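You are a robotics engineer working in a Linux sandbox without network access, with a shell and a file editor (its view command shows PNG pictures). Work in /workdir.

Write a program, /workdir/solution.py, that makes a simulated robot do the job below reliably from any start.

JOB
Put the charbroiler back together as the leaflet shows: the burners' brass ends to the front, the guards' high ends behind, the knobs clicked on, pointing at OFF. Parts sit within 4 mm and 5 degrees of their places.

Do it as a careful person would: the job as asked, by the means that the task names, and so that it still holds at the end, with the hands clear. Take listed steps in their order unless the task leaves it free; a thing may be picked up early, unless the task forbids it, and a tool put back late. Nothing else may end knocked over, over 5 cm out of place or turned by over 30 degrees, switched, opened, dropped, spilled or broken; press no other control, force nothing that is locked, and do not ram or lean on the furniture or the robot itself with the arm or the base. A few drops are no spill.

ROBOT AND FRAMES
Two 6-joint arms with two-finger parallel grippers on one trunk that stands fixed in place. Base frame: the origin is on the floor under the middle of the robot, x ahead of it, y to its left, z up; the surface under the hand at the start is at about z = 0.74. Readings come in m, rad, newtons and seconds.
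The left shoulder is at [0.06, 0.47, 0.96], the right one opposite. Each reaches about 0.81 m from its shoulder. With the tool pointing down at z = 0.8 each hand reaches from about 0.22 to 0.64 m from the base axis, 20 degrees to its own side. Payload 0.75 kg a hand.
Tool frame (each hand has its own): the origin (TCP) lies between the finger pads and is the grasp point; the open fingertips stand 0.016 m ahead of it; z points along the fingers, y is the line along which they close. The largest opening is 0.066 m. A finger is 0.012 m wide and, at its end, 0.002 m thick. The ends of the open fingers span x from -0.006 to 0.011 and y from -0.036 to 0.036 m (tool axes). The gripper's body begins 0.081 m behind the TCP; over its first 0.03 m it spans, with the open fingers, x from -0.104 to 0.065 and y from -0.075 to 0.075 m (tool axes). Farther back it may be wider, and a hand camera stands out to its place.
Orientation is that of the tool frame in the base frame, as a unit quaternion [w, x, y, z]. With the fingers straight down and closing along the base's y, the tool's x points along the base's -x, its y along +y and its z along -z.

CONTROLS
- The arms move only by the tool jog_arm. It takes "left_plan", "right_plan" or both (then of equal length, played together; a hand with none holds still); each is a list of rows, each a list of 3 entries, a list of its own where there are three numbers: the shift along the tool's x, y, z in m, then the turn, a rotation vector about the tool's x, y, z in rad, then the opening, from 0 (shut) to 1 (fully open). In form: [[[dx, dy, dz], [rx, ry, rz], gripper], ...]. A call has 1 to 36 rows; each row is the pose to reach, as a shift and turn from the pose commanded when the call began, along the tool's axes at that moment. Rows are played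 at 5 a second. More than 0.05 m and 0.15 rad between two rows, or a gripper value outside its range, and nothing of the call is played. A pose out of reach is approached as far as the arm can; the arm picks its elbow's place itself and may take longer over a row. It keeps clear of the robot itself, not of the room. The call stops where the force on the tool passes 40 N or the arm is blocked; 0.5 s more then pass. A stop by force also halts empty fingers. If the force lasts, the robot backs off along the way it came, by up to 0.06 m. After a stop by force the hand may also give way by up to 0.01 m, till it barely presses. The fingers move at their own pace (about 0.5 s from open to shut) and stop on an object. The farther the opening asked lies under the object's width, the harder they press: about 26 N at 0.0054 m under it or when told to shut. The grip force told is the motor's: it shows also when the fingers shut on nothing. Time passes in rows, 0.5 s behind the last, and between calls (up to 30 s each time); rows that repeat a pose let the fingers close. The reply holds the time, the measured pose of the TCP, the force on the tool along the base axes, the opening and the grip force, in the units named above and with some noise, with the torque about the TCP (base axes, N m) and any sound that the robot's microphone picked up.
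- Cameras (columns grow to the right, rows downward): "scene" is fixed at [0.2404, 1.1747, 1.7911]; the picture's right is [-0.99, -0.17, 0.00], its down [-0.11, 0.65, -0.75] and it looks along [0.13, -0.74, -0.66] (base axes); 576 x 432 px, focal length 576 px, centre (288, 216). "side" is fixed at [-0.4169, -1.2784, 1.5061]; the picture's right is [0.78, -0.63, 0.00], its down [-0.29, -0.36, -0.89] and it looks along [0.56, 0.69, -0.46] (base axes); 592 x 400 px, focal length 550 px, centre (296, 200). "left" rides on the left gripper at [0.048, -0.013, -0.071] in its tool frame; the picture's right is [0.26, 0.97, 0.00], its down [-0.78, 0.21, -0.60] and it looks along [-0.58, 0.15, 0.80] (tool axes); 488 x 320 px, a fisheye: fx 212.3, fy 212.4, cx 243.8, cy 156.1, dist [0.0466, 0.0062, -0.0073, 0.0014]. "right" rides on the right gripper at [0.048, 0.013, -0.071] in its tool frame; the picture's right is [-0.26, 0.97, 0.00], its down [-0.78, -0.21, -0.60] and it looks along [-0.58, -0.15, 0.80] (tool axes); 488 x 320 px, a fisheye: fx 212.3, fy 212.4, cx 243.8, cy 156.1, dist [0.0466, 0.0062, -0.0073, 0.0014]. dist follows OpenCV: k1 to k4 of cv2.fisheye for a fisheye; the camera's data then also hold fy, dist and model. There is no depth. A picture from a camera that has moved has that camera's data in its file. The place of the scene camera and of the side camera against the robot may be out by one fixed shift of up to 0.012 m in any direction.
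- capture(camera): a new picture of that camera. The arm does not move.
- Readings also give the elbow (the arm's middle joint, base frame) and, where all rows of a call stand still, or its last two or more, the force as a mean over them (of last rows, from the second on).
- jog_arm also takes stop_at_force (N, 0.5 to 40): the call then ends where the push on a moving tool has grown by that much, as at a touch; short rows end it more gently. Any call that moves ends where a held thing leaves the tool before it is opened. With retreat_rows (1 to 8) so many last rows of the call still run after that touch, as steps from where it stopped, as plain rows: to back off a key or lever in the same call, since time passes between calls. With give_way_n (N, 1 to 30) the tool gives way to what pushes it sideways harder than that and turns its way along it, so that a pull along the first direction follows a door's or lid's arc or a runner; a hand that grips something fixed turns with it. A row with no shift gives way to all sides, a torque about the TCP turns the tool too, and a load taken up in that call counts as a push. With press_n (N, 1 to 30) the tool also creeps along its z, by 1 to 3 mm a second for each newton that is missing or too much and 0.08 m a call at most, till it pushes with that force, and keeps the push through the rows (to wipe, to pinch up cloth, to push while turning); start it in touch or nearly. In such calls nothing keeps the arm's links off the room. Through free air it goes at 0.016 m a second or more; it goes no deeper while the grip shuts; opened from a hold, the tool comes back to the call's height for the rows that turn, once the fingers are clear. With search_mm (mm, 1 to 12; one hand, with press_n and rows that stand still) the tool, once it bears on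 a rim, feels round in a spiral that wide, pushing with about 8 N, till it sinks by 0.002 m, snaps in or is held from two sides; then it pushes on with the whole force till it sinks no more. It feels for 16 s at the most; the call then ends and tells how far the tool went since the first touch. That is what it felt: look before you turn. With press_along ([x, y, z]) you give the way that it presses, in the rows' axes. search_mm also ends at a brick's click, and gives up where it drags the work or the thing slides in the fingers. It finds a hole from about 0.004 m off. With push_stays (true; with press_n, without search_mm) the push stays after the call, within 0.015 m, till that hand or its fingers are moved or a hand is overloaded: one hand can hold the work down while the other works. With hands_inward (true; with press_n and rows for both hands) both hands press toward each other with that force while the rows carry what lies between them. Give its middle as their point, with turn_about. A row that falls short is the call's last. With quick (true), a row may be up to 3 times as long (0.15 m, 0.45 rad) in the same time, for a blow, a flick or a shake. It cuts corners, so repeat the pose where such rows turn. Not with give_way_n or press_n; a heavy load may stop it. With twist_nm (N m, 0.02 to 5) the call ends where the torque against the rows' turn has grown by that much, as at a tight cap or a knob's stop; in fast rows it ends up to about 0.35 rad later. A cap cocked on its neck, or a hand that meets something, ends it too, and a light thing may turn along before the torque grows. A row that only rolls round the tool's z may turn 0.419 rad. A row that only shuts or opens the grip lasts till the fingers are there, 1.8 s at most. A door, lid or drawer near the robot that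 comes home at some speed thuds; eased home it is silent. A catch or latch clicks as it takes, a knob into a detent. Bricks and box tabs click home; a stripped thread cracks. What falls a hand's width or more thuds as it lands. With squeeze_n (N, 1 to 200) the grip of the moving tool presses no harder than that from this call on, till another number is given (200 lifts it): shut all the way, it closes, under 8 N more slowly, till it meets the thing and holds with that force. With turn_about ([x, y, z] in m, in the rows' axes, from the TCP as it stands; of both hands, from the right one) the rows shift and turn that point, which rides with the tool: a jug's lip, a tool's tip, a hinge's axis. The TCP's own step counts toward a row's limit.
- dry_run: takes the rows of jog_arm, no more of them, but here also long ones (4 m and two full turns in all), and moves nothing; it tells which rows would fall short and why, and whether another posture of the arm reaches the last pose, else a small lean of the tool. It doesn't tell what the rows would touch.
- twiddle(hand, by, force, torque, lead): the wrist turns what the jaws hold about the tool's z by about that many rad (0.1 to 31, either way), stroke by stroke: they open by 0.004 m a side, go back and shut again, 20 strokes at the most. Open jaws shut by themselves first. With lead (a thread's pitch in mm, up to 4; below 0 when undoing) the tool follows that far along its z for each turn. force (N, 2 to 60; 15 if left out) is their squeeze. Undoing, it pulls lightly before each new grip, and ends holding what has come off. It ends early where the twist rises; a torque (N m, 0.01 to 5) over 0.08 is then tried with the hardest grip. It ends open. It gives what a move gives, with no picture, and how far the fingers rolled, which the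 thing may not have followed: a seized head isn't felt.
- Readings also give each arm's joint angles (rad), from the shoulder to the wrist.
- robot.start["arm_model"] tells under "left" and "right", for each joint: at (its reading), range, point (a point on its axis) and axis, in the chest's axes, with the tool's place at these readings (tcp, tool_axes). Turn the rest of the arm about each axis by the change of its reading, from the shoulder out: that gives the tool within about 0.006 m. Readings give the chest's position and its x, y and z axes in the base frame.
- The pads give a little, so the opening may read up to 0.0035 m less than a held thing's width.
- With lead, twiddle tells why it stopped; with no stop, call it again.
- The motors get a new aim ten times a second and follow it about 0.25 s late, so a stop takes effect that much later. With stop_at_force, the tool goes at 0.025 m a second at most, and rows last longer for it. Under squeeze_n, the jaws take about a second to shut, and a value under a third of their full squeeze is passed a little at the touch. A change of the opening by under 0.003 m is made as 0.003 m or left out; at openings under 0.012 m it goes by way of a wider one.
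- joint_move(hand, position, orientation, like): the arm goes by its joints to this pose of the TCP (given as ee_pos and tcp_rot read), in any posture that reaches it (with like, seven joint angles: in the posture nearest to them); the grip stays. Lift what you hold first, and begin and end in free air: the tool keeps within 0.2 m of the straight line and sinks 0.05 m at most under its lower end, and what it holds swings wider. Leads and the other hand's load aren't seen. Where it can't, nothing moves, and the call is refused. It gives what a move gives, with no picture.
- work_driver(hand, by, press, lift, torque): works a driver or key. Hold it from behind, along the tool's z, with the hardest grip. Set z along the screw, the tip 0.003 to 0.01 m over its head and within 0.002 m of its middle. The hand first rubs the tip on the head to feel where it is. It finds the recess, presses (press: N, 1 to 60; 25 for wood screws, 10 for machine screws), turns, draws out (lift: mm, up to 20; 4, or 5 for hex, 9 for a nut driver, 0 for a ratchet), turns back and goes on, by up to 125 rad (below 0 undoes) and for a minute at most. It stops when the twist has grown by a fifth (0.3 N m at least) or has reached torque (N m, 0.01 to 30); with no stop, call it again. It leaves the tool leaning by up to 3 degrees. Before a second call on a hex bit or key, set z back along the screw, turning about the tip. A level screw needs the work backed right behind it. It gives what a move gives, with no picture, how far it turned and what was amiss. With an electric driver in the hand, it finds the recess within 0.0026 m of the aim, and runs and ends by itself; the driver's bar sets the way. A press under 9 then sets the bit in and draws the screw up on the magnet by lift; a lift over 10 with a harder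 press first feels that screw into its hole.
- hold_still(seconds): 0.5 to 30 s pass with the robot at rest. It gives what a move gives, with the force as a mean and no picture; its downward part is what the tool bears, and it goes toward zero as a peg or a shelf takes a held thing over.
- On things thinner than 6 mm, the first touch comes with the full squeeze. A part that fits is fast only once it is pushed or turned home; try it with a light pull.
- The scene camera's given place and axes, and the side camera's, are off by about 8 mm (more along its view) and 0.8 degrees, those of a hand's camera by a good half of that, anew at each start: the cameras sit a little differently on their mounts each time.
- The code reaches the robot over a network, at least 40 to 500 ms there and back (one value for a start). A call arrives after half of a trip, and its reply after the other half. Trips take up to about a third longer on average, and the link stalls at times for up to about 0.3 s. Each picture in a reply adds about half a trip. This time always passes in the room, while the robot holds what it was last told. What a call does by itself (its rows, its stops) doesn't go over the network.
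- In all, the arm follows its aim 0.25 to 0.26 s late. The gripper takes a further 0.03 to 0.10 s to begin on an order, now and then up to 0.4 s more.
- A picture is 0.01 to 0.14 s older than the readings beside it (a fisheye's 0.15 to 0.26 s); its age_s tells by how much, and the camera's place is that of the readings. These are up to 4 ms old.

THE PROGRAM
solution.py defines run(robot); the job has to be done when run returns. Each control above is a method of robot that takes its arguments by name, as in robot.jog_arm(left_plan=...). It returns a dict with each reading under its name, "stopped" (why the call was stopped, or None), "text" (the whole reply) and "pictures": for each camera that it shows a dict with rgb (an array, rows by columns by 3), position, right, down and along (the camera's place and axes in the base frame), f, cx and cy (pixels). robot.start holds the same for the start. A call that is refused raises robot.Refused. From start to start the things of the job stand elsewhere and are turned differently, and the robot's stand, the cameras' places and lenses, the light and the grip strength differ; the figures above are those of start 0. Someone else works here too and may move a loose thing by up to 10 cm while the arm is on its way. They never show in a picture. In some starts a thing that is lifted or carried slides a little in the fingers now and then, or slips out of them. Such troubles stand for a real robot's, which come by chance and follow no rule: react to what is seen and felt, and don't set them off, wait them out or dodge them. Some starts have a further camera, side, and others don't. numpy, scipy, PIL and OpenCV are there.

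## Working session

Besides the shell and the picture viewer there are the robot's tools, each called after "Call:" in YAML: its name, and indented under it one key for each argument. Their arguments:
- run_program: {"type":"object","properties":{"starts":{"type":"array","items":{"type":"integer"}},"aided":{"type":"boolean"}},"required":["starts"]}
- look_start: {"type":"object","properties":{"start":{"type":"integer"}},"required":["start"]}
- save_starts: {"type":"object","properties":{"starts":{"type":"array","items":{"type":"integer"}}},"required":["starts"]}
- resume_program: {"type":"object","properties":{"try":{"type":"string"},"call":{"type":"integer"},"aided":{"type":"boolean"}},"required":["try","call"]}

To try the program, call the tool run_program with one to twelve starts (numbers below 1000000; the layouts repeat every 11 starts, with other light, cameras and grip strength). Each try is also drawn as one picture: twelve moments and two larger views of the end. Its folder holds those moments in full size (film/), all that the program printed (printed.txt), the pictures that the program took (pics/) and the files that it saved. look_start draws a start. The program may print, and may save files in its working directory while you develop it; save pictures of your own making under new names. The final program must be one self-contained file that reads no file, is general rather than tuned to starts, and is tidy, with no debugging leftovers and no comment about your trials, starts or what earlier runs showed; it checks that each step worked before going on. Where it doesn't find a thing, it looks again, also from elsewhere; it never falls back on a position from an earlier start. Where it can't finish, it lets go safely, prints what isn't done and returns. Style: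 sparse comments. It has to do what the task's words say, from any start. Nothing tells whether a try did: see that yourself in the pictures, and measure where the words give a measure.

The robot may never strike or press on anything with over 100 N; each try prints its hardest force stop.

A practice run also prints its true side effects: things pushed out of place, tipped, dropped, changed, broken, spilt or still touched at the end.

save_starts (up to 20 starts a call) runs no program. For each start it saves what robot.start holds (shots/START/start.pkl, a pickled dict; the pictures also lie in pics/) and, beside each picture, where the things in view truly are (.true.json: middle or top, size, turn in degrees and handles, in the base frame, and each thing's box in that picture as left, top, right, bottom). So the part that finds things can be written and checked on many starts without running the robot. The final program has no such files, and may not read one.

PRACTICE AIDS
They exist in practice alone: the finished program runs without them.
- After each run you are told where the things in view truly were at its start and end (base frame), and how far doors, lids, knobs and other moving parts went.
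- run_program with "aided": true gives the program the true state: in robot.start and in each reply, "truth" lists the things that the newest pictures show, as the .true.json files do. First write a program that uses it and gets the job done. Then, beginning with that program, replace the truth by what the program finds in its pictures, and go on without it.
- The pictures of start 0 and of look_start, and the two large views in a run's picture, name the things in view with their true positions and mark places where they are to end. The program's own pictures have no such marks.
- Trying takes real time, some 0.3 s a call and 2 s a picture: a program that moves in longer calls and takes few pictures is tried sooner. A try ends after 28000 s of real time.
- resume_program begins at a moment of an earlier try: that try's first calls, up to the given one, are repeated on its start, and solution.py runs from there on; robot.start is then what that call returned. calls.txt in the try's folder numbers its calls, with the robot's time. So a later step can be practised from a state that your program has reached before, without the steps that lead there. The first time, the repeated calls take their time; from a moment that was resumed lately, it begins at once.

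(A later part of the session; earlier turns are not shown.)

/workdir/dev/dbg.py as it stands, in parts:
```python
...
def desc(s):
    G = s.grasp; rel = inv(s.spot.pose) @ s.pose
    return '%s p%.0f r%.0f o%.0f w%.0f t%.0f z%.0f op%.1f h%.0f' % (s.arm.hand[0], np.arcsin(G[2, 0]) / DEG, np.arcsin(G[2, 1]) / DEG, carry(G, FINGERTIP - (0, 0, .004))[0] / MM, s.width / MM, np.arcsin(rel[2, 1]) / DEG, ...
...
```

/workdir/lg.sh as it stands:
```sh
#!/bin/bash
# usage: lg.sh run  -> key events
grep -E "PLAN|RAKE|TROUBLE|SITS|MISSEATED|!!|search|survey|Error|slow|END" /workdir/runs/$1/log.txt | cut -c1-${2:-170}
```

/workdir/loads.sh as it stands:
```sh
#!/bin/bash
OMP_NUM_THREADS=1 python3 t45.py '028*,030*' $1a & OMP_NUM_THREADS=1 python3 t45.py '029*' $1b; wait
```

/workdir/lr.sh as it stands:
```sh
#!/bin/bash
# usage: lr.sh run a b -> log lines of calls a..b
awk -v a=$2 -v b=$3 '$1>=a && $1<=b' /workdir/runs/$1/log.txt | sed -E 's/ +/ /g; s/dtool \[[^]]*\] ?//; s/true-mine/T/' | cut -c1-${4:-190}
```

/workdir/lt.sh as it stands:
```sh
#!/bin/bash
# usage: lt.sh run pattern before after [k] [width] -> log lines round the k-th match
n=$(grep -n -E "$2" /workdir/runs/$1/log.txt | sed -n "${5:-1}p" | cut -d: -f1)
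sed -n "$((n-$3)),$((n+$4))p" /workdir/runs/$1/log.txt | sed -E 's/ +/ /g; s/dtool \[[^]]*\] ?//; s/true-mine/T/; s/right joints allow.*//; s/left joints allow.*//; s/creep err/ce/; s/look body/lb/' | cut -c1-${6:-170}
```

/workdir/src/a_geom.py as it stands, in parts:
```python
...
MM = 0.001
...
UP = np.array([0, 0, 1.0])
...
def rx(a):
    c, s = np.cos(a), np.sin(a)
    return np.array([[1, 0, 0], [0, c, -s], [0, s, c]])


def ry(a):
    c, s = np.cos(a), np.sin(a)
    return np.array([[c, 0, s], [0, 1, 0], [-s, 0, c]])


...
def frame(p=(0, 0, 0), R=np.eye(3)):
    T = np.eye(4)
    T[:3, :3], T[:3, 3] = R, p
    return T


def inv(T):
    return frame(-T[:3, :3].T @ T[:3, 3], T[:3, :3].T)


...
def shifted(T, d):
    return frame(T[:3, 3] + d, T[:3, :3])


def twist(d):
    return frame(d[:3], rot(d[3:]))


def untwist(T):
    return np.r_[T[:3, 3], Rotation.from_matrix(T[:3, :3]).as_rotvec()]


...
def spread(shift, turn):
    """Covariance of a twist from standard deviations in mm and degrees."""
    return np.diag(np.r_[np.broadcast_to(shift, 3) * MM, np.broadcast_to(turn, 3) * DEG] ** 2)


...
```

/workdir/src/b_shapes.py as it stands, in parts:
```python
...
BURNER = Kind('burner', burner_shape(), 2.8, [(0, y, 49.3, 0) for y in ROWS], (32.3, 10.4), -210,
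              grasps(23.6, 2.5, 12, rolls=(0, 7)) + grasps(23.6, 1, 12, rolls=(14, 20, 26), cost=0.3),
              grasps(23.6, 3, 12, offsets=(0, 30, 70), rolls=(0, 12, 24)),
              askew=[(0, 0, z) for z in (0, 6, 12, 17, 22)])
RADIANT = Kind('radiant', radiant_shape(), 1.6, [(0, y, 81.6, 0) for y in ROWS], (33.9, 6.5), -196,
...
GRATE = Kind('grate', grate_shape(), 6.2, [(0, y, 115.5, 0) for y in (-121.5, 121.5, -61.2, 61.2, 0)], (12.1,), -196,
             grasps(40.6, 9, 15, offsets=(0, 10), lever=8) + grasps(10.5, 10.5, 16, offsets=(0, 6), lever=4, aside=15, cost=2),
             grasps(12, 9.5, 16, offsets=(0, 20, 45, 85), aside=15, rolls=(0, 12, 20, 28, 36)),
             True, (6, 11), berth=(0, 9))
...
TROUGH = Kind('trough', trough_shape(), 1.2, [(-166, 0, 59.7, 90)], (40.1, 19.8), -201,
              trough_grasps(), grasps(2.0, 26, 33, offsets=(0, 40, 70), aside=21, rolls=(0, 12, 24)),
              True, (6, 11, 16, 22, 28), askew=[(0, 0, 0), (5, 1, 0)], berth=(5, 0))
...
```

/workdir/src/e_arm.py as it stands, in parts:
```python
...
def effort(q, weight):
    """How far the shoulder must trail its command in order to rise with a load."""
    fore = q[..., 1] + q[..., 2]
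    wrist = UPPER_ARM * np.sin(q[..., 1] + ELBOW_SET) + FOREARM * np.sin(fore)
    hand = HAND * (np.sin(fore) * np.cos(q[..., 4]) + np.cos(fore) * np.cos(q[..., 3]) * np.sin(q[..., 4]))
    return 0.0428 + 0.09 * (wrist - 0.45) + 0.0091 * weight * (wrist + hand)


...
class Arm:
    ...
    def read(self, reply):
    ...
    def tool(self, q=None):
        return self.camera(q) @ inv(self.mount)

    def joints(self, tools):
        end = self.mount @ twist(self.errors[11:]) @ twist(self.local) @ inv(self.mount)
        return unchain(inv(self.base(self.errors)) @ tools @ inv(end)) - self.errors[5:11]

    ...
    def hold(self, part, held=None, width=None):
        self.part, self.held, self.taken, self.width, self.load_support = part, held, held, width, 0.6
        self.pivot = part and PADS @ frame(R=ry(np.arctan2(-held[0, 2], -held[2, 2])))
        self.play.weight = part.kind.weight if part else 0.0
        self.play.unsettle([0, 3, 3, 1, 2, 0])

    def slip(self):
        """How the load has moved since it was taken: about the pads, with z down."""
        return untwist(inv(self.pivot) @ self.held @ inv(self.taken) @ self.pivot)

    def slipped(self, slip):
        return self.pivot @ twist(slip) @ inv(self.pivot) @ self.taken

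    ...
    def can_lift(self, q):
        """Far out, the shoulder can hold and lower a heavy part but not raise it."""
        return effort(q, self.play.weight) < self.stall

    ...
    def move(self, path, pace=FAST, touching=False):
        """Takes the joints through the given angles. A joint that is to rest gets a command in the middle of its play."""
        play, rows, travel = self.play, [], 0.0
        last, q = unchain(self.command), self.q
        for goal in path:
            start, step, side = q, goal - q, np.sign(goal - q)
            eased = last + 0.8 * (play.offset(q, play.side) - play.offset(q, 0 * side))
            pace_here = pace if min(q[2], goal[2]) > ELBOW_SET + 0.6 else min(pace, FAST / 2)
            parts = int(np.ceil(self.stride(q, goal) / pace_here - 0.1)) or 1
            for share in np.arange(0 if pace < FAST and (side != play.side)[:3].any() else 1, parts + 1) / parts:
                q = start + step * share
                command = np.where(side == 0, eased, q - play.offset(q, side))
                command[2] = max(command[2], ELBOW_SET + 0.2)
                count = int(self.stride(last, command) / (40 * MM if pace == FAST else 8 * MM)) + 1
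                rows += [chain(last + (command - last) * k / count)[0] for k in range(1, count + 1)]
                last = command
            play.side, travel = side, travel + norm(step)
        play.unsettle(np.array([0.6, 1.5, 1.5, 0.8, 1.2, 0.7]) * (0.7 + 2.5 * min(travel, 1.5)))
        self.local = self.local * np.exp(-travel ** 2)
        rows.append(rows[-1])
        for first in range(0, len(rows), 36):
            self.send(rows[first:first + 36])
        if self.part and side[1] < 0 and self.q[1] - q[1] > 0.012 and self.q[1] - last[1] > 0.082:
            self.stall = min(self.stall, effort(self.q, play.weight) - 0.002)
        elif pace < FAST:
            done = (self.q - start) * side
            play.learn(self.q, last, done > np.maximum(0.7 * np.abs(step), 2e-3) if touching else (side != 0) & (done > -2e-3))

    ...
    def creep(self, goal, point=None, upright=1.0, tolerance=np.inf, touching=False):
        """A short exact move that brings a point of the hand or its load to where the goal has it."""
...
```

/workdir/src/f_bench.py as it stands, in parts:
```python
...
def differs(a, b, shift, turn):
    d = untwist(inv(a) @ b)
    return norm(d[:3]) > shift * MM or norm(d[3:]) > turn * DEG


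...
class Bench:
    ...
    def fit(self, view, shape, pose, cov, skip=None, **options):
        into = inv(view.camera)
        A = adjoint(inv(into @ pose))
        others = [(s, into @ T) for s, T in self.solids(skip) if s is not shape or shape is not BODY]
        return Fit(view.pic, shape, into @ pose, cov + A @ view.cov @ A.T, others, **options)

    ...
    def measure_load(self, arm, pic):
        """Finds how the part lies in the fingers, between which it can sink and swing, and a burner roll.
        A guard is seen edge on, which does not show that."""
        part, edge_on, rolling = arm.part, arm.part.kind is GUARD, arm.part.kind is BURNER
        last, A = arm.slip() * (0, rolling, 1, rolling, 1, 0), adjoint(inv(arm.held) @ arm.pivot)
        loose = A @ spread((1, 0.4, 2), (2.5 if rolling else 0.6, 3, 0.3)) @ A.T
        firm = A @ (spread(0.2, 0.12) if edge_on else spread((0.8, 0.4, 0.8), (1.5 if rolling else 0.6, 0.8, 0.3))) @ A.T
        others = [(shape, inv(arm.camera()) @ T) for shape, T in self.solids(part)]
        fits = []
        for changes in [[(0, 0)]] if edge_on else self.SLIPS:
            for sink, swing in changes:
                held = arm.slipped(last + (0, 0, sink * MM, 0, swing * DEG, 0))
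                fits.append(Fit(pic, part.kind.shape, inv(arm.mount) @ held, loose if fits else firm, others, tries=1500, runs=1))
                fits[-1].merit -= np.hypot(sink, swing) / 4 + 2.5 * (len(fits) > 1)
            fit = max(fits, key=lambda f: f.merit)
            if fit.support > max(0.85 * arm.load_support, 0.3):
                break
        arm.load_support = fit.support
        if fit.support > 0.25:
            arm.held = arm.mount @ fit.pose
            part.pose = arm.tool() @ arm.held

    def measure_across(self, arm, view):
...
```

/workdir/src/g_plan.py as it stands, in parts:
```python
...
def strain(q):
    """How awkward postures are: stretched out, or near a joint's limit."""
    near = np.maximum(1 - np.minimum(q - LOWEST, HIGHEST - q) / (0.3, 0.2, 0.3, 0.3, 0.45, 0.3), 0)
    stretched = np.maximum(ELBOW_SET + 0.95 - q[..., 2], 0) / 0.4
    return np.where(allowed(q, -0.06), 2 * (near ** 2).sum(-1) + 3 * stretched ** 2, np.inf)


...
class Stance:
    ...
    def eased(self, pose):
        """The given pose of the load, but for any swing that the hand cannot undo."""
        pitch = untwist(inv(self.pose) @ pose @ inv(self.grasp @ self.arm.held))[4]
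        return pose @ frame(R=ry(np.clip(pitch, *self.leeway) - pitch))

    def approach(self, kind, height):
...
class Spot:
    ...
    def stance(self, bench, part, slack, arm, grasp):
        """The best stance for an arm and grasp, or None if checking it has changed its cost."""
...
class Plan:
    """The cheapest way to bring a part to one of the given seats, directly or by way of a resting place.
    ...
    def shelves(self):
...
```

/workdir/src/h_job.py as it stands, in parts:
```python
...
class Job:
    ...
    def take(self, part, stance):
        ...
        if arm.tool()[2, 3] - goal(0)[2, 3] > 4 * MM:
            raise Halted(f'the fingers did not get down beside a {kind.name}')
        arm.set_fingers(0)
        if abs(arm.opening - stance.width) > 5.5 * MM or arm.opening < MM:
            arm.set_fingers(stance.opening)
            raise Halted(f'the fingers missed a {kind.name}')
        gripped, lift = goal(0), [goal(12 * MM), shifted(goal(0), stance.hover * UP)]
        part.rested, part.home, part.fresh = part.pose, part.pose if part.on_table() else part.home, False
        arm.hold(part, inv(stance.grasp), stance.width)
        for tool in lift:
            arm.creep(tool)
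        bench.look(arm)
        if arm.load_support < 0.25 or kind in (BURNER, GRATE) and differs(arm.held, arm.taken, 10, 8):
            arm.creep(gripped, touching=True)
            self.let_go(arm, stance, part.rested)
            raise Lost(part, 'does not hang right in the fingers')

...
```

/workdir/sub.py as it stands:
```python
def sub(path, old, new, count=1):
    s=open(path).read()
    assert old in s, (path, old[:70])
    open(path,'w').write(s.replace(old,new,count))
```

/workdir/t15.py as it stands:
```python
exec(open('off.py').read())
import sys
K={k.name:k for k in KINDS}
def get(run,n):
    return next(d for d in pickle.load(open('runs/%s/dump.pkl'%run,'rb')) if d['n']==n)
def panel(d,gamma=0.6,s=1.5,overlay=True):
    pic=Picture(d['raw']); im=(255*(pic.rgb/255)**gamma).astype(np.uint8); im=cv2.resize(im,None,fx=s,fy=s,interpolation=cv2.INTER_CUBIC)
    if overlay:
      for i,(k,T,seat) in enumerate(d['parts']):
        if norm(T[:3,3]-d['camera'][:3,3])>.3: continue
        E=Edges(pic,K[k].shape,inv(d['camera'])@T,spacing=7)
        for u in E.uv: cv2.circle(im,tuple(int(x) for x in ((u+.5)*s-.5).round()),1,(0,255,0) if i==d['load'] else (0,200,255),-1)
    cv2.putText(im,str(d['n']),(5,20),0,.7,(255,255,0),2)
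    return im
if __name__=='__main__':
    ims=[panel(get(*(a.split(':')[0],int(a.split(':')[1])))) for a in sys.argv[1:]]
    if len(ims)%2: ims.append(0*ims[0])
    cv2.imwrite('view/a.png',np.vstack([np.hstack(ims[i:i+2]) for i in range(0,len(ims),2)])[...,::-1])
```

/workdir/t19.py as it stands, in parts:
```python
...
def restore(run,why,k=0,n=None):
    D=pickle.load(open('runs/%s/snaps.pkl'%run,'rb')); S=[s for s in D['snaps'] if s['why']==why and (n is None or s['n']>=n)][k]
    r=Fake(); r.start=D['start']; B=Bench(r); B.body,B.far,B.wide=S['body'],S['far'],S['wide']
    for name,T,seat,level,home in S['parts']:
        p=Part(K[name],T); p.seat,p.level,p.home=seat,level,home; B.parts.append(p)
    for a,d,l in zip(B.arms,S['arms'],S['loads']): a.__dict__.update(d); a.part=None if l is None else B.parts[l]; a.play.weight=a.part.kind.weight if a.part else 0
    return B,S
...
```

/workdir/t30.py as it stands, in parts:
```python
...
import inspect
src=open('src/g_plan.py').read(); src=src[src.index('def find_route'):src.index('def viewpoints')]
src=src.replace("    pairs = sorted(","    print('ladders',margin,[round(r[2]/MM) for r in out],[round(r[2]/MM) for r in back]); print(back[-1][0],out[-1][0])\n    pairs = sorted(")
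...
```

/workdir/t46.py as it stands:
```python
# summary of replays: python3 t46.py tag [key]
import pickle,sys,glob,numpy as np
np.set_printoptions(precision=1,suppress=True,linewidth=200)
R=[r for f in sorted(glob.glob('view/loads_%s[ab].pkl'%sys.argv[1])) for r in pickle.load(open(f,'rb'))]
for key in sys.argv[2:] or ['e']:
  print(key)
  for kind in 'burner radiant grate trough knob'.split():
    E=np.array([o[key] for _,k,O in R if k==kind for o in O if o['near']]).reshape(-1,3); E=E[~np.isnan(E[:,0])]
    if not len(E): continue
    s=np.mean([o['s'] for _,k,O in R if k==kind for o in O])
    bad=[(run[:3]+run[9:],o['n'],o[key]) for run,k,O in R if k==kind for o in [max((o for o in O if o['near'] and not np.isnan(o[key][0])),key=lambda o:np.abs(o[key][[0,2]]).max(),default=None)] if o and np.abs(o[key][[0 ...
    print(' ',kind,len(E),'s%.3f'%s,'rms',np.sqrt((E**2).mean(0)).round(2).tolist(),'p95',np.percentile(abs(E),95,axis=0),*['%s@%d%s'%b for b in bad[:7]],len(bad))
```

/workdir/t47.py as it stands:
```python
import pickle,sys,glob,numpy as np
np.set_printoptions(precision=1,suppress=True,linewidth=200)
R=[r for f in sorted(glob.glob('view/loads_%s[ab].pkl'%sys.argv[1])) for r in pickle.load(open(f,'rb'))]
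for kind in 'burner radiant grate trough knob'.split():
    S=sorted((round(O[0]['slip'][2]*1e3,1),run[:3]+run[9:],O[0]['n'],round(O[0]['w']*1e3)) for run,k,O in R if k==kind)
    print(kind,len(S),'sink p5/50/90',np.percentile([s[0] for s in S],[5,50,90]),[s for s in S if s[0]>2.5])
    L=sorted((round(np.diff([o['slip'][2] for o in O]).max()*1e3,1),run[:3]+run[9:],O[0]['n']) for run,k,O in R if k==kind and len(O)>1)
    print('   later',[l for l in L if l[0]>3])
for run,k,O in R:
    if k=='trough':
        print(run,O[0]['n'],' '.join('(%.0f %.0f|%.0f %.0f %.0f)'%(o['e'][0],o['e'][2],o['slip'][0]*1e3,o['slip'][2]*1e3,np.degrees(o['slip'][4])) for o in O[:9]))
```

```bash
cd /workdir && ./lr.sh 029_start45 745 760 150 | grep -v creep; ./lr.sh 028_start39 785 799 150 | grep -v creep; cat > t48.py <<'EOF'
exec(open('t15.py').read().split("if __name__")[0])
ims=[]
for a in sys.argv[1:]:
    run,n=a.split(':'); d=get(run,int(n))
    ims.append(np.hstack([panel(d,0.8,2.2,o)[20:560,200:900] for o in (False,True)]))
cv2.imwrite('view/a.png',np.vstack(ims)[...,::-1])
EOF
python3 t48.py 029_start45:753 029_start45:760
```

```text
 747 look body n422 s0.64 
 747 measure guard True n295 s0.62 d [ 0.3 0.4 2.5 0.4 -0. -0.1] T [ 0.4 -0.8 -0.4] yaw 0.1
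 747 SITS guard [ 0.3 0.4 0. 0. 0. -0.1] T [ 0.4 -1. 2.1] yaw 0.1
 747 PLAN trough [ 626. -692. 740.] cost 0.8 0.2s seat 0 r p-8 r0 o-54 w2 t-6 z0 op7.0 h50 | r p-8 r0 o-54 w2 t0 z0 op7.0 h54
 751 look body n0 s0.00 
 751 measure trough True n372 s0.51 d [3.6 2.1 0. 0. 0. 0.5] T [-2.8 -0.6 0. ] yaw -0.7
 753 look body n0 s0.00 
 753 measure trough True n421 s0.52 d [ 0.6 -0.6 0. 0. 0. 0.1] T [-3.4 -0. 0. ] yaw -0.8
 757 fingers 0.0 -> 2.6 F25 moved [-0.1 0.2 -0.1 -0. 0. 0.1]
 760 look body n58 s0.77 | load s0.45/12 d[ 3.6 -0.2 -2.4 -0. -0.4 -0.4] T [0.9 0.1 1.2] yaw -0.5
 760 PLAN trough [ 631. -695. 798.] cost 0.0 0.1s seat 0 r p-8 r0 o-50 w2 t0 z0 op7.0 h54
 786 look body n424 s0.70 
 786 measure guard True n213 s0.66 d [-0.5 0.5 0.6 -0.9 -0.3 -0.1] T [ 2.5 -2. 1.5] yaw 0.2
 786 SITS guard [-0.5 0.5 0. 0. 0. -0.1] T [ 2.4 -1.3 2.1] yaw 0.2
 786 PLAN trough [ 604. -600. 740.] cost 0.6 0.2s seat 0 r p0 r0 o54 w2 t0 z0 op7.0 h50 | r p0 r0 o54 w2 t0 z0 op7.0 h54
 789 look body n0 s0.00 
 789 measure trough True n471 s0.52 d [ 0.2 -1.3 0. 0. 0. -0.1] T [1.1 0.1 0. ] yaw 0.0
 791 look body n0 s0.00 
 791 measure trough True n474 s0.52 d [-1.8 0.3 0. 0. 0. 0. ] T [ 2.9 -0.2 0. ] yaw 0.0
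 796 fingers 0.0 -> 2.3 F33 moved [ 1.3 -0.3 -0.1 0. 0.5 -0.1]
 799 look body n0 s0.00 | load s0.56/3 d[ 0.6 -0.1 -1.3 -0.2 -0.3 0. ] T [ 2.5 0. -1.9] yaw -0.0
 799 PLAN trough [ 608. -599. 794.] cost 0.0 0.1s seat 0 r p0 r-0 o53 w2 t0 z0 op7.0 h54
```

```bash
cd /workdir && python3 t48.py 029_start45:753 029_start45:760 028_start39:791
```

```text
(no output)
```

View /workdir/view/a.png

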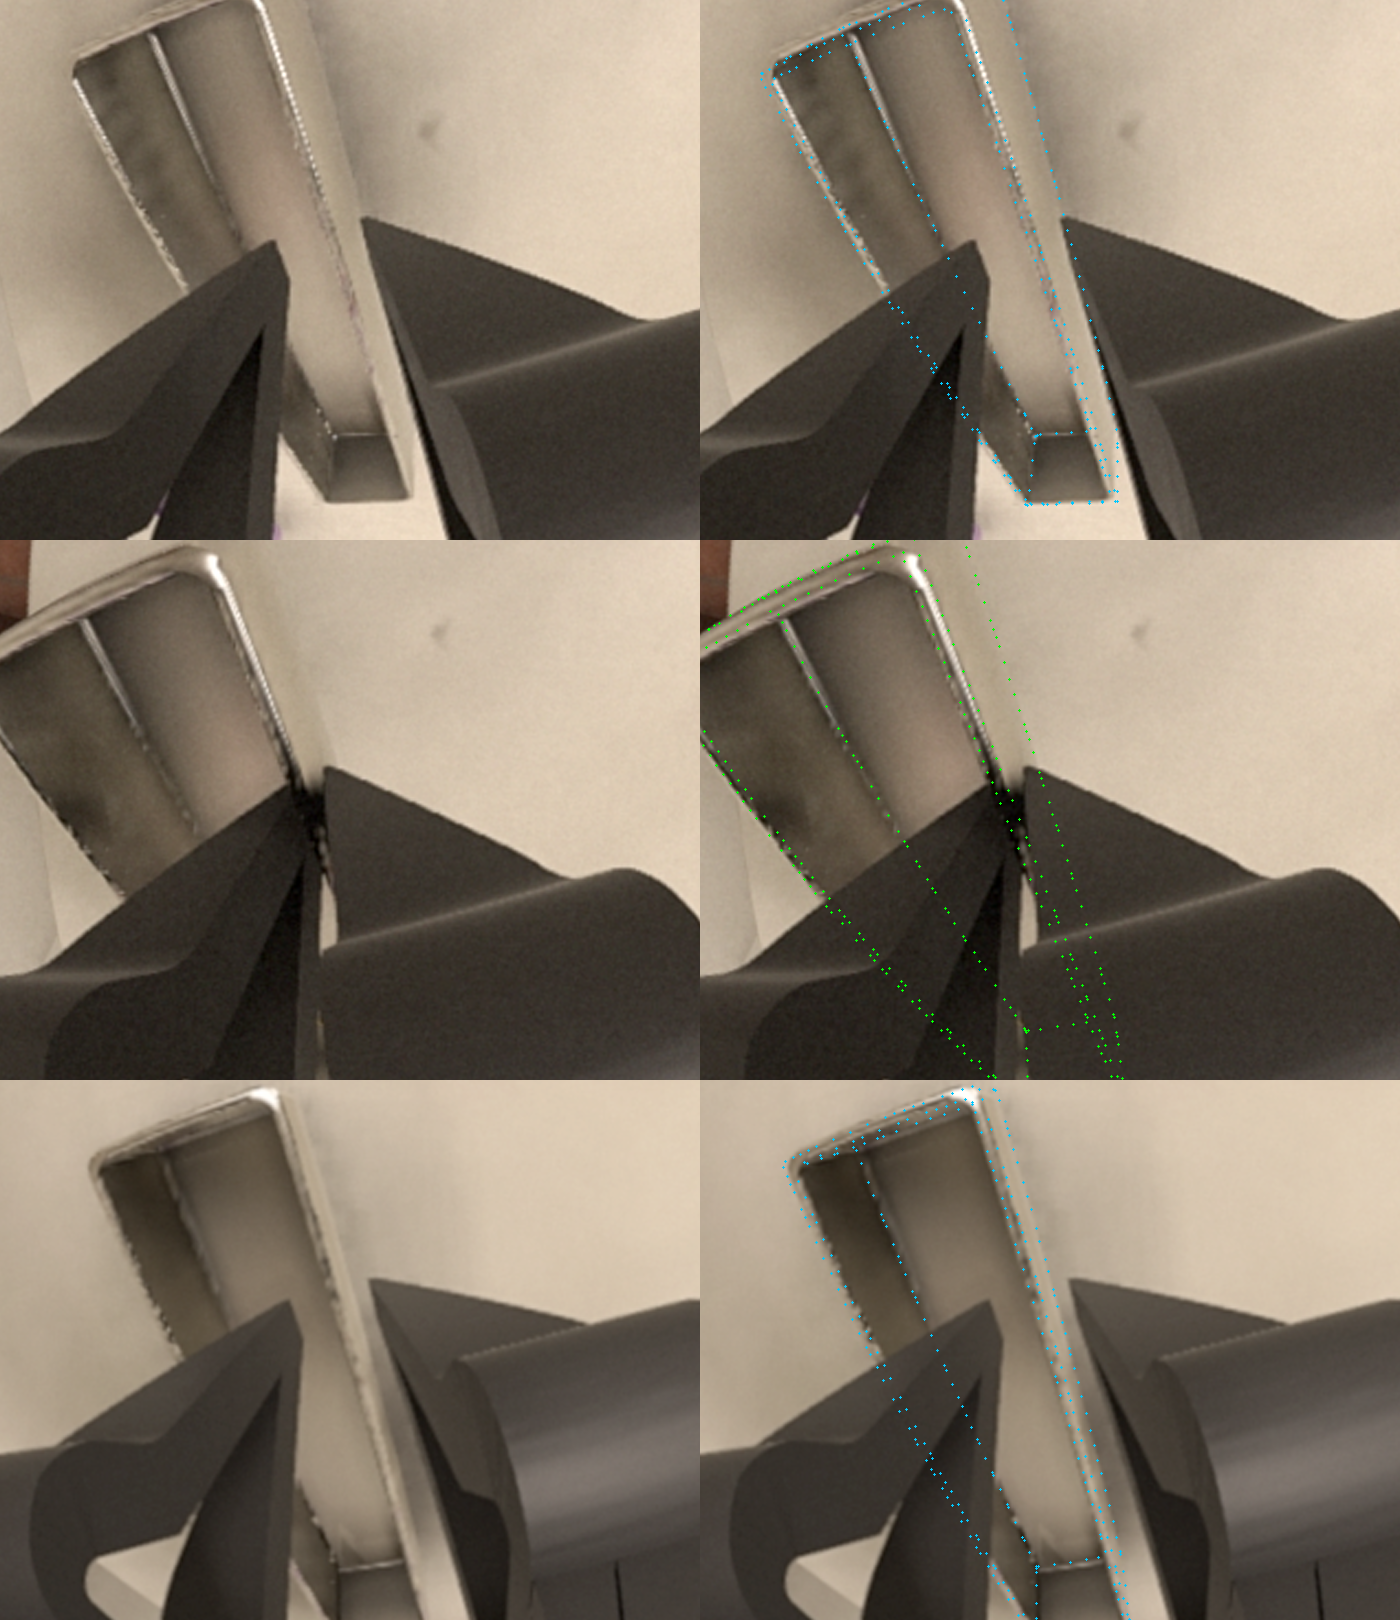

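```bash
cd /workdir && cat > e1.py <<'EOF'
from sub import sub
p='src/f_bench.py'
sub(p,'''        """Finds how the part lies in the fingers, between which it can sink and swing, and a burner roll.
        A guard is seen edge on, which does not show that."""
''','''        """Finds how the part lies in the fingers, between which it can sink and swing, and a burner roll.
        The first look settles where along its length it is held. A guard is seen edge on, which shows none of this."""
''')
sub(p,'''        loose = A @ spread((1, 0.4, 2), (2.5 if rolling else 0.6, 3, 0.3)) @ A.T
        firm = A @ (spread(0.2, 0.12) if edge_on else spread((0.8, 0.4, 0.8), (1.5 if rolling else 0.6, 0.8, 0.3))) @ A.T
''','''        first = arm.held is arm.taken
        along, roll = 2.2 if first and part.kind is TROUGH else 0.8, 2 if rolling else 0.6
        loose = A @ spread((along, 0.4, 2), (roll, 3, 0.3)) @ A.T
        firm = A @ (spread(0.2, 0.12) if edge_on else spread((along, 0.4, 0.8), (roll, 0.8, 0.3))) @ A.T
''')
sub(p,'''            arm.held = arm.mount @ fit.pose
            part.pose''','''            arm.held = arm.mount @ fit.pose
            arm.taken = arm.slipped(arm.slip() * (first, 0, 0, 0, 0, 0))
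            part.pose''')
EOF
PYTHONPATH=. python3 e1.py && time K=trough ./loads.sh v3; python3 t46.py v3 e; python3 t47.py v3 2>&1| tail -12; sed -i 's/^for kind in .burner radiant grate trough knob..split():$/for kind in sorted({k for _,k,_ in R}):/' t47.py;  python3 t47.py v3 | tail -12
```

```text
4 carries
8 carries
e
  trough 111 s0.528 rms [1.26, 0.75, 1.12] p95 [2.1 1.2 2. ] 02839@812[4.6 1.1 0.7] 03048@923[ 0.4 -0.3  3.4] 02944@835[1.  0.7 4.1] 3
    r = func(a, **kwargs)
    result = _quantile(arr,
                       quantiles=q,
    ...<2 lines>...
                       out=out,
                       weights=wgt)
    slices_having_nans = np.isnan(arr[-1, ...])
                                  ~~~^^^^^^^^^
IndexError: index -1 is out of bounds for axis 0 with size 0
028_start36 807 (0 0|-0 -1 -0) (1 -0|0 -1 -1) (1 0|0 -1 -1) (1 1|0 -1 -1) (1 1|0 -1 -1) (1 1|0 -1 -1) (1 1|-0 -0 -1)
028_start37 845 (1 -1|0 -0 -1) (-0 -0|-0 1 -1) (-0 0|-0 1 -1) (0 1|-0 1 -1) (-1 1|-0 1 -0) (0 1|-0 1 -1) (0 2|-0 1 -0) (-0 1|-0 1 -0) (-0 1|-0 1 -0)
028_start39 799 (3 -1|0 -1 -0) (3 0|1 -1 -1) (3 1|0 -1 -1) (2 1|1 -0 -1) (4 1|-0 -0 -1) (5 1|-0 -0 -1)
030_start35 944 (0 -1|-0 -1 -0) (-0 -0|-0 -0 -1) (-0 1|-0 -0 -1) (-1 0|-0 -0 -1) (-1 0|-0 -0 -0) (-1 -0|-0 -0 -1) (-1 1|-0 0 -1) (-1 0|-0 0 -1) (-1 1|-0 0 -1)
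030_start41 860 (-2 1|-0 1 -1) (-0 0|-0 1 -1) (0 1|-0 2 -1) (-0 1|-0 2 -1) (0 1|-0 2 -1) (0 0|0 2 -2) (-0 1|-0 2 -1) (-0 -1|-0 1 -2) (1 1|-0 2 -2)
030_start43 797 (-0 -2|0 0 -2) (-2 1|0 1 3) (-1 1|0 1 3) (-2 0|-0 1 2) (-2 0|0 1 3) (-2 0|0 1 3) (-2 1|-0 1 3) (-2 1|-0 1 3) (-1 1|0 1 3)
030_start46 860 (1 -0|0 -0 -0) (-1 1|-0 0 -0) (-0 1|-0 -0 -0) (-1 0|-0 -0 -0) (-1 2|-0 0 -0) (-1 1|-0 -0 -0) (-1 1|-0 -0 -0) (-0 1|-0 -0 -0)
030_start48 888 (-0 0|-0 1 -1) (-1 1|0 1 -1) (-1 0|0 1 -1) (-1 0|0 0 -1) (-1 0|0 0 -1) (-1 0|0 1 -1) (-1 0|0 1 -1) (-0 1|0 1 -1) (-1 0|0 0 -1)
029_start42 789 (-2 1|-0 -0 -1) (-1 1|0 -1 -0) (-1 0|0 -1 -0) (-1 0|0 -1 -0) (-1 1|1 -1 -0) (-1 1|0 -2 -0) (-1 1|0 -1 -0) (-1 1|0 -1 -0) (-1 1|0 -1 -0)
029_start44 808 (1 0|0 -1 -1) (0 1|1 -0 -1) (1 1|1 -0 -1) (1 1|0 -0 -1) (1 1|1 -0 -1) (1 0|1 -0 -1) (1 1|0 -0 -1) (1 1|0 0 -1) (1 1|0 -0 -1)
029_start45 760 (1 2|0 -1 -0) (-1 1|-0 -2 0) (-1 1|-0 -2 0) (-1 1|-1 -3 0) (-2 2|-1 -3 1) (-0 2|0 -3 1) (-0 2|-0 -3 -1)
029_start49 780 (0 0|0 2 -1) (-0 1|0 2 -1) (-1 0|-0 1 -0) (-0 1|0 1 -0) (-1 0|0 1 -0) (-1 0|-0 1 -0) (-1 1|-0 1 -0) (-1 0|0 2 -0) (-0 1|0 2 -0)
real	0m29.809s
user	0m44.411s
sys	0m3.334s
```

```bash
cd /workdir && cat > e1.py <<'EOF'
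from sub import sub
p='src/h_job.py'
sub(p,'''        arm.hold(part, inv(stance.grasp), stance.width)
''','''        miss = untwist(inv(arm.tool()) @ gripped) * (1, 0, 1, 0, 1, 0)
        arm.hold(part, twist(miss) @ inv(stance.grasp), stance.width)
''')
sub(p,'''        if arm.load_support < 0.25 or kind in (BURNER, GRATE) and differs(arm.held, arm.taken, 10, 8):
            arm.creep(gripped, touching=True)
''','''        sunk = max(arm.slip()[2], 0)
        if arm.load_support < 0.25 or sunk > 4 * MM or kind in (BURNER, GRATE) and differs(arm.held, arm.taken, 10, 8):
            arm.creep(shifted(gripped, sunk * UP), touching=True)
''')
p='src/g_plan.py'
sub(p,'''        """The given pose of the load, but for any swing that the hand cannot undo."""
        pitch = untwist(inv(self.pose) @ pose @ inv(self.grasp @ self.arm.held))[4]
        return pose @ frame(R=ry(np.clip(pitch, *self.leeway) - pitch))
''','''        """The given pose of the load, but for its roll and any swing that the hand cannot undo."""
        slip = self.grasp @ self.arm.held
        pitch = untwist(inv(self.pose) @ pose @ inv(slip))[4]
        return pose @ frame(R=ry(np.clip(pitch, *self.leeway) - pitch) @ rx(untwist(slip)[3]))
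''')
sub('src/b_shapes.py','''askew=[(0, 0, z) for z in (0, 6, 12, 17, 22)])''','''askew=[(0, 0, z) for z in (0, 6, 12, 17, 22)] + [(roll, 0, z) for roll in (8, 15) for z in (0, 10)])''')
EOF
PYTHONPATH=. python3 e1.py; cat t19.py
```

```text
exec(open('t3.py').read().split("if __name__")[0])
def restore(run,why,k=0,n=None):
    D=pickle.load(open('runs/%s/snaps.pkl'%run,'rb')); S=[s for s in D['snaps'] if s['why']==why and (n is None or s['n']>=n)][k]
    r=Fake(); r.start=D['start']; B=Bench(r); B.body,B.far,B.wide=S['body'],S['far'],S['wide']
    for name,T,seat,level,home in S['parts']:
        p=Part(K[name],T); p.seat,p.level,p.home=seat,level,home; B.parts.append(p)
    for a,d,l in zip(B.arms,S['arms'],S['loads']): a.__dict__.update(d); a.part=None if l is None else B.parts[l]; a.play.weight=a.part.kind.weight if a.part else 0
    return B,S
def parts_room(B,arm,q):
    tool,fingers=arm.tool(q),np.vstack(fingers_at(arm.opening))
    G=[carry(tool,fingers),carry(tool,PALM_POINTS),arm.forearm(q)]+([carry(tool@arm.held,arm.part.kind.points)] if arm.part else [])
    return np.array([[B.bounds(P),B.gap(P,arm.part,.1)] for P in G]).ravel()/MM
if __name__=='__main__':
    np.set_printoptions(precision=2,suppress=True,linewidth=200)
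    B,S=restore(sys.argv[1],'route'); arm=B.arms[HANDS.index(S['hand'])]
    for q in (arm.q,S['goal']):
        tool=arm.tool(q)
        for height in np.arange(0,9)*30*MM:
            raised = shifted(tool, height * UP)
            wrist = raised[:3, 3] - HAND * raised[:3, 2] - arm.shoulder
            rung = arm.joints(shifted(raised, -unit(wrist) * max(norm(wrist) - 0.585, 0)))
            print(rung,arm.tool(rung)[:3,3],parts_room(B,arm,rung).round())
```

```bash
cd /workdir && cat > t49.py <<'EOF'
exec(open('t19.py').read().split("if __name__")[0])
np.set_printoptions(precision=3,suppress=True,linewidth=200)
B,S=restore('030_start47','advance',0,93); arm=B.arms[0]; part=arm.part
print(S['n'],arm.q,arm.stall,effort(arm.q,2.8),arm.can_lift(arm.q),arm.held)
for seats,slack in (([0,1],0),([],0),([0,1],3),([],5)):
    t=time.time(); P=Plan(B,part,seats,slack*MM); print(seats,P.cost,[desc(s) for s in P.steps],time.time()-t)
g=inv(arm.held)
for pose,c in P.shelves(): q=arm.joints(pose@g); print(q,strain(q))
print(arm.joints(part.home@g))
EOF
python3 t49.py
```

```text
Traceback (most recent call last):
  File "/workdir/t49.py", line 1, in <module>
    exec(open('t19.py').read().split("if __name__")[0])
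    ~~~~^^^^^^^^^^^^^^^^^^^^^^^^^^^^^^^^^^^^^^^^^^^^^^^
  File "<string>", line 1
    exec(open('t3.py').read().split("
                                    ^
SyntaxError: unterminated string literal (detected at line 1)
```

```bash
cd /workdir && sed -i "1s/.*/exec(open('t19.py').read().rsplit('if __name__',1)[0])/" t49.py && python3 t49.py
```

```text
93 [-0.932  0.897  0.958  0.714  1.112 -1.07 ] 0.06618079627721835 0.0681209879165297 False [[-0.802  0.074 -0.593  0.014]
 [ 0.001  0.992  0.123 -0.002]
 [ 0.598  0.098 -0.796  0.022]
 [ 0.     0.     0.     1.   ]]
[0, 1] 7.156967009713137 ['l b0.73 p-36 r7 o1 t15 y0 z13 op3.5 h33'] 0.2502446174621582
[] inf [] 0.07584929466247559
[0, 1] 7.156967009713137 ['l b0.73 p-36 r7 o1 t15 y0 z13 op3.5 h33'] 0.27331066131591797
[] inf [] 0.07329511642456055
[-1.217  1.314  0.194  0.198  2.224 -2.66 ] inf
[-1.119  0.677  1.422 -0.388  0.416  0.846] 0.8542910844203062
[-1.199  1.312  0.194  0.213  2.224 -2.637] inf
[-1.085  0.588  1.589 -0.506  0.36   0.996] 1.2117550084227564
[-1.179  1.308  0.194  0.228  2.223 -2.611] inf
[-1.046  0.508  1.738 -0.646  0.321  1.172] 1.4912147984528024
[-1.158  1.305  0.194  0.245  2.222 -2.582] inf
[-1.001  0.435  1.873 -0.799  0.301  1.366] inf
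[-1.134  1.241  0.315  0.253  2.161 -2.567] inf
[-0.95   0.366  1.996 -0.95   0.297  1.564] inf
[-0.988  0.577  1.997  0.271  1.152 -2.72 ]
```

```bash
cd /workdir && python3 - <<'EOF'
import sys; sys.path.insert(0,'.')
from sub import sub
sub('src/e_arm.py','if self.part and side[1] < 0 and self.q[1]','if self.part and not self.adrift and side[1] < 0 and self.q[1]')
EOF
./lt.sh 030_start46 "TROUBLE" 22 6 1 170; echo; ./lt.sh 030_start35 "TROUBLE" 16 8 1 170; echo; ./lg.sh 030_start48 200 | grep -B1 -A2 TROUBLE; grep -h across runs/030*/log.txt | sed -E 's/ +/ /g; s/true-mine/T/' | cut -c1-150
```

```text
 97 ce [-0.8 1.5 -0.3] [0.4 0.7 0.1]
 98 ce [-3. 1.4 0.8] [0.9 0.1 0.1]
 99 ce [-0.3 -0.3 0.6] [1. 0.1 0. ]
 100 ce [-1.2 1. -1.8] [0.2 0.5 0.2]
 101 lb n310 s0.70 | load s0.49/3 d[0. 0. 0.1 0. 0.4 0. ] | x0.1 y0.6,1.1 z22.4,19.2 T [ 1.4 -0.4 -0.1] yaw -0.1
 103 ce [-0.1 0.5 0.2] [-0.2 -0.1 0.1]
 104 lb n255 s0.70 | load s0.47/3 d[ 0. -0. -0.1 0.2 0.1 -0.1] | x-1.4 y0.6,0.7 z14.5,14.5 T [ 1.1 -0.3 0.2] yaw -0.0
 105 ce [ 2. 1.4 12.6] [-0.3 -0.5 0.3]
 106 lb n258 s0.70 | load s0.46/3 d[-0.1 -0. 0.1 -0.1 0. 0. ] | x0.4 y0.9,2.2 z13.2,14.9 T [ 0.4 -0.2 0.6] yaw -0.3
 107 ce [-0.4 4.1 5.1] [ 1. -0.4 0.1]
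 108 ce [ 0.1 -3. 1.6] [-0.4 -0.1 0.2]
 109 ce [ 2.2 3.3 10.5] [-0.6 -0.5 0.4]
 110 lb n242 s0.70 | load s0.51/3 d[ 0.1 0. -0.1 -0.2 0. 0. ] | x0.7 y2.6,4.2 z11.2,12.7 T [ 1.1 -0.1 -0.3] yaw -0.4
 113 ce [-0.6 -0. -0.6] [-0.2 -0.1 -0.2]
 114 lb n248 s0.72 | load s0.49/3 d[ 0.1 -0. -0. 0.2 0.1 -0. ] | x-2.0 y0.2,-0.9 z13.6,13.6 T [ 1.7 -0.3 0.1] yaw 0.4
 115 ce [ 0.9 -0.2 12.2] [-0.5 -0.4 -0. ]
 116 lb n252 s0.71 | load s0.48/3 d[-0.1 0. 0. -0.1 -0.1 -0.1] | x-0.4 y-0.1,0.3 z13.1,14.6 T [ 1.2 0.2 -0.2] yaw -0.1
 117 ce [-0.5 3.8 4.7] [ 0.6 -0.2 -0.1]
 118 ce [ 0.6 -3.2 -2.8] [-1.1 0.2 -0.2]
 119 ce [0.5 1.7 4.1] [-1.5 -0.2 0.3]
 120 lb n238 s0.70 | load s0.51/3 d[-0.1 0. 0.1 0.1 1.8 -0.4] | x-1.2 y1.5,1.7 z8.1,2.4 T [ 1.6 -0.6 -0.5] yaw -0.0
 121 !! jog_arm stopped in row 6 (right hand): the force on the tool passed its limit at 40 N (the readings are from after the stop); the commanded pose is now the measur
 121 TROUBLE the right arm met something
 122 ce [-1.5 -1.4 -4.1] [-0.6 0.5 -0.9]
 122 PLAN burner [ 567. -107. 832.] cost 9.4 0.6s seat 0 r p-33 r-15 o1 w24 t0 z22 op7.0 h24
 126 lb n567 s0.69 | load s0.48/3 d[-0. 0. 0.3 0.3 0.4 0.7] | x1.4 y-0.1,-2.6 z27.8,26.9 T [ 1.2 -0.2 0.4] yaw -0.2
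 128 ce [ 0.8 -0.7 0.1] [-0.3 -0.8 0.4]
 129 lb n499 s0.71 | load s0.49/3 d[-0.1 -0. 0.1 0.4 0. -0.1] | x-2.2 y-1.3,-0.3 z22.3,16.3 T [1.6 0.1 0.4] yaw -0.2
 130 ce [-1.4 0.3 -0. ] [-0.6 0.1 0.3]

 597 ce [ 0.8 0.1 -2.4] [-3.1 0.2 -0.5]
 598 lb n377 s0.62 | load s0.48/3 d[ 0.7 -0. 1.2 -0.1 1.6 0. ] | x-1.5 y4.9,2.9 z15.6,21.7 T [-6.5 0.4 -0.9] yaw 0.5
 602 ce [ 0.4 0.5 -1.5] [-2.2 0.8 -0.7]
 603 lb n348 s0.63 | load s0.50/3 d[-0.9 0.1 -0.8 0. -0.8 0. ] | x-5.3 y5.5,2.3 z23.0,15.8 T [-4.4 -0.4 -0.7] yaw -0.2
 605 ce [-0. 0.2 -4. ] [-2.2 1.1 -0.5]
 606 lb n329 s0.62 | load s0.48/3 d[ 0.5 0. -0.3 0.1 -1.4 -0. ] | x-4.2 y4.6,2.7 z22.7,11.9 T [-4.6 -0.1 -1.5] yaw 0.5
 607 ce [0.3 2.1 0.3] [-1.9 0.2 -0.2]
 608 ce [-6.6 6.3 -1. ] [-0.7 0.5 0.1]
 612 ce [-1.9 2.3 -0.2] [-1.2 0.4 -0.2]
 613 ce [-2.1 3.3 -0.3] [-0.9 0.1 0.2]
 614 lb n270 s0.65 | load s0.53/3 d[-2. -0. -0.7 -0.2 -4.9 0.1] | x-5.9 y7.1,6.9 z11.9,-9.3 T [-3.4 -0.2 -0.5] yaw 0.1
 615 ce [-4.8 8.5 0.8] [-1.2 0. 0.4]
 616 ce [-4.7 5. 0. ] [-0.1 0.3 0.5]
 617 lb n263 s0.61 | load s0.52/3 d[ 0.1 0.1 0.3 -0.6 -1.3 0.1] | x-5.7 y8.5,8.1 z13.2,-14.7 T [-3.9 -0.4 -0.4] yaw 0.1
 621 ce [-1.5 -1.3 -7.3] [-3.6 0.7 -0.4]
 622 lb n365 s0.60 | load s0.52/3 d[ 0.3 -0.1 0. 1.1 -5.5 -0.1] | x-6.8 y2.6,2.2 z39.7,-12.6 T [-4. 0. -0.5] yaw 0.1
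 622 TROUBLE a grate has swung in the fingers
 623 ce [2.4 2.4 5.4] [-1.7 -0.1 -0.1]
 623 PLAN grate [566. -77. 920.] cost 5.5 0.1s seat 2 r p53 r0 o-4 w10 t0 z0 op5.0 h26
 625 lb n603 s0.66 | load s0.51/3 d[ 0.9 0.3 0.3 0.4 -1.9 -0. ] | x9.9 y18.2,20.7 z32.5,25.1 T [-3.6 -0.2 -2. ] yaw -0.5
 629 ce [ 0.8 0.4 -4.9] [-4.6 -1.2 -1.3]
 630 lb n508 s0.59 | load s0.55/3 d[-2.5 -0.1 -0.3 -0.3 -2.4 0.3] | x-5.8 y8.0,0.2 z16.2,11.3 T [-1.8 -0. -0.9] yaw -0.2
 634 ce [ 0. 1.4 -5.8] [-4.6 -1.3 -1.2]
 635 lb n519 s0.57 | load s0.56/3 d[-0.4 -0.1 -1.6 0.3 0.3 -0.2] | x-5.3 y6.9,3.1 z17.3,14.8 T [-0.1 0.1 -1.2] yaw -0.1
 637 ce [-0.1 0.8 -3.9] [-4.4 -0.7 -1. ]

 786 PLAN guard [363. -33. 820.] cost 0.8 0.2s seat 0 r p-16 r0 o14 w2 t0 z0 op7.0 h50 | r p-16 r0 o14 w2 t6 z1 op7.0 h39
 790 TROUBLE a guard is not where it was seen
 809 search 0 found; missing {'guard': 1} []
 809 search near [('guard', array([363., -32., 820.]), True, 'true-mine [-0.9 -0.2  0.4] yaw 0.2')]
 809 PLAN guard [363. -32. 820.] cost 0.8 0.2s seat 0 r p24 r0 o14 w2 t0 z0 op7.0 h50 | r p24 r0 o14 w2 t-6 z1 op7.0 h39
 812 TROUBLE a guard is not where it was seen
 830 search 0 found; missing {'guard': 1} []
 830 search near [('guard', array([363., -33., 820.]), True, 'true-mine [ 0.1 -0.6  0.4] yaw 0.1')]
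 817 across n337 s0.84 d [-1.5 -0. 4.2 -0. -0.5 0. ] | x-14.9 y2.2,1.7 z32.3,30.4 T [ 0.2 -0.2 0.7] yaw 0.1
 823 across n352 s0.83 d [ 3. -0. -2.7 0. 0.3 -0. ] | x-14.7 y2.8,2.0 z32.0,29.7 T [-0.1 -0.4 0.2] yaw 0.2
 829 across n309 s0.81 d [ 0.2 -0. -2. -0. 0.3 -0. ] | x-13.8 y2.3,2.2 z38.7,40.7 T [-0.3 -0.6 0.3] yaw 0.1
 843 across n254 s0.78 d [-2.7 -0. 3.7 0. 0.2 -0. ] | x1.2 y-1.3,-1.2 z-1.4,-0.4 T [ 0.5 -0.2 3. ] yaw 0.0
 904 across n303 s0.78 d [-1.9 0. 2.1 -0. -0. 0. ] | x-10.8 y-3.6,-6.5 z37.3,36.9 T [0.6 0.1 1. ] yaw -0.3
 923 across n269 s0.74 d [ 0.7 0. -1.8 0. 0.8 0. ] | x1.7 y1.7,1.3 z3.3,4.7 T [ 0.3 -1.1 2.1] yaw 0.1
 741 across n317 s0.84 d [ 1.9 0. 6.8 0. 1.4 -0. ] | x-12.5 y1.9,0.3 z35.5,29.6 T [-0.1 0.2 1.5] yaw 0.4
 749 across n312 s0.83 d [-1. 0. -0.8 -0. -0. 0. ] | x-10.4 y1.2,1.5 z39.5,39.7 T [-1.2 -0.1 0.5] yaw -0.0
 768 across n247 s0.82 d [-1.6 0. 3.5 -0. -0.1 0. ] | x3.7 y-1.2,-1.0 z0.5,0.2 T [-1.4 0.4 1.7] yaw -0.0
 824 across n329 s0.76 d [-1.3 0. 3.3 -0. -0.2 -0. ] | x-10.6 y4.5,4.0 z34.8,34.7 T [ 0.1 -0.2 1.4] yaw 0.1
 837 across n245 s0.73 d [ 1.5 0. -1.6 -0. 0.5 0. ] | x2.3 y1.8,2.9 z0.9,1.9 T [-0.7 -0.8 2.6] yaw -0.2
 705 across n339 s0.86 d [ 0.4 -0. -0.8 0. 0.2 -0. ] | x-14.4 y-3.8,-3.2 z39.2,37.2 T [ 0.5 -1.1 0.9] yaw -0.1
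 719 across n207 s0.82 d [ 1.5 -0. 7. -0. 0. -0. ] | x2.4 y-2.1,-1.7 z-5.3,-5.1 T [-0.9 -0.1 7.3] yaw -0.0
 765 across n305 s0.77 d [-1.2 0. -1.5 -0. -0.3 -0. ] | x-9.6 y-0.4,0.1 z42.4,45.3 T [ 0.9 -3.1 0.2] yaw -0.0
 779 across n253 s0.77 d [ 2. 0. 3.7 -0. -0.1 -0. ] | x1.8 y1.3,0.8 z-2.1,-0.5 T [ 0.3 -1.4 3.4] yaw 0.2
 743 across n305 s0.81 d [-0. -0. 4.7 0. -0.5 0. ] | x-10.1 y2.8,1.6 z31.6,29.0 T [-0.7 -0.4 0.7] yaw 0.3
 749 across n317 s0.81 d [ 1.8 -0. -4.3 -0. 0.5 -0. ] | x-12.3 y3.5,3.2 z42.4,44.1 T [ 0.2 -0.6 0.8] yaw 0.1
 755 across n320 s0.83 d [-0.3 -0. 2.8 0. -0. 0. ] | x-12.3 y0.9,0.7 z33.6,31.6 T [-0.4 -1.1 1.5] yaw 0.1
 772 across n261 s0.79 d [-1.8 -0. 0.3 -0. 0.1 -0. ] | x0.6 y-1.1,-0.6 z-1.3,-0.3 T [1.2 0.6 2.8] yaw -0.1
 824 across n311 s0.75 d [-2.3 0. 6.6 -0. 1.4 0. ] | x-12.0 y-0.4,-0.1 z22.2,26.2 T [ 0.5 -0.5 -0.2] yaw -0.0
 830 across n320 s0.80 d [ 2.2 0. -1.2 -0. 0.2 0. ] | x-11.8 y0.1,0.8 z38.4,38.9 T [ 0.7 -0.2 1.5] yaw -0.1
 842 across n256 s0.73 d [-1.3 0. 0.4 0. -0.3 -0. ] | x1.5 y0.9,0.8 z-0.4,1.0 T [ 0.6 -0.4 1.8] yaw 0.1
 726 across n350 s0.82 d [ 6.4 -0. 7.6 0. 0.6 0. ] | x-4.0 y-1.5,-0.9 z34.8,38.7 T [-0.2 0.7 0.3] yaw -0.1
 732 across n334 s0.80 d [ 2.1 0. -3.8 0. 0.1 0. ] | x-18.4 y1.5,1.7 z42.0,43.0 T [-0.2 0.9 -0.4] yaw 0.0
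 738 across n342 s0.83 d [-0.6 -0. 3.1 -0. -0.1 -0. ] | x-15.2 y1.8,2.5 z34.8,34.5 T [0.4 0.2 0.5] yaw -0.1
 751 across n219 s0.80 d [-1.8 0. -0.2 -0. -0.2 -0. ] | x0.9 y-1.5,-1.1 z-1.3,-1.4 T [0.3 0.5 3.3] yaw -0.0
 844 across n0 s0.00 d [-0. 0. -0. 0. 0. 0.] | x-12.3 y0.9,0.5 z41.3,40.3 T [ 1.8 -0.2 0.3] yaw 0.2
 870 across n267 s0.65 d [ 0.1 0. 0.2 -0. -0.9 -0. ] | x1.7 y-1.4,-1.0 z-0.5,2.3 T [0.3 0.6 1.1] yaw -0.0
```

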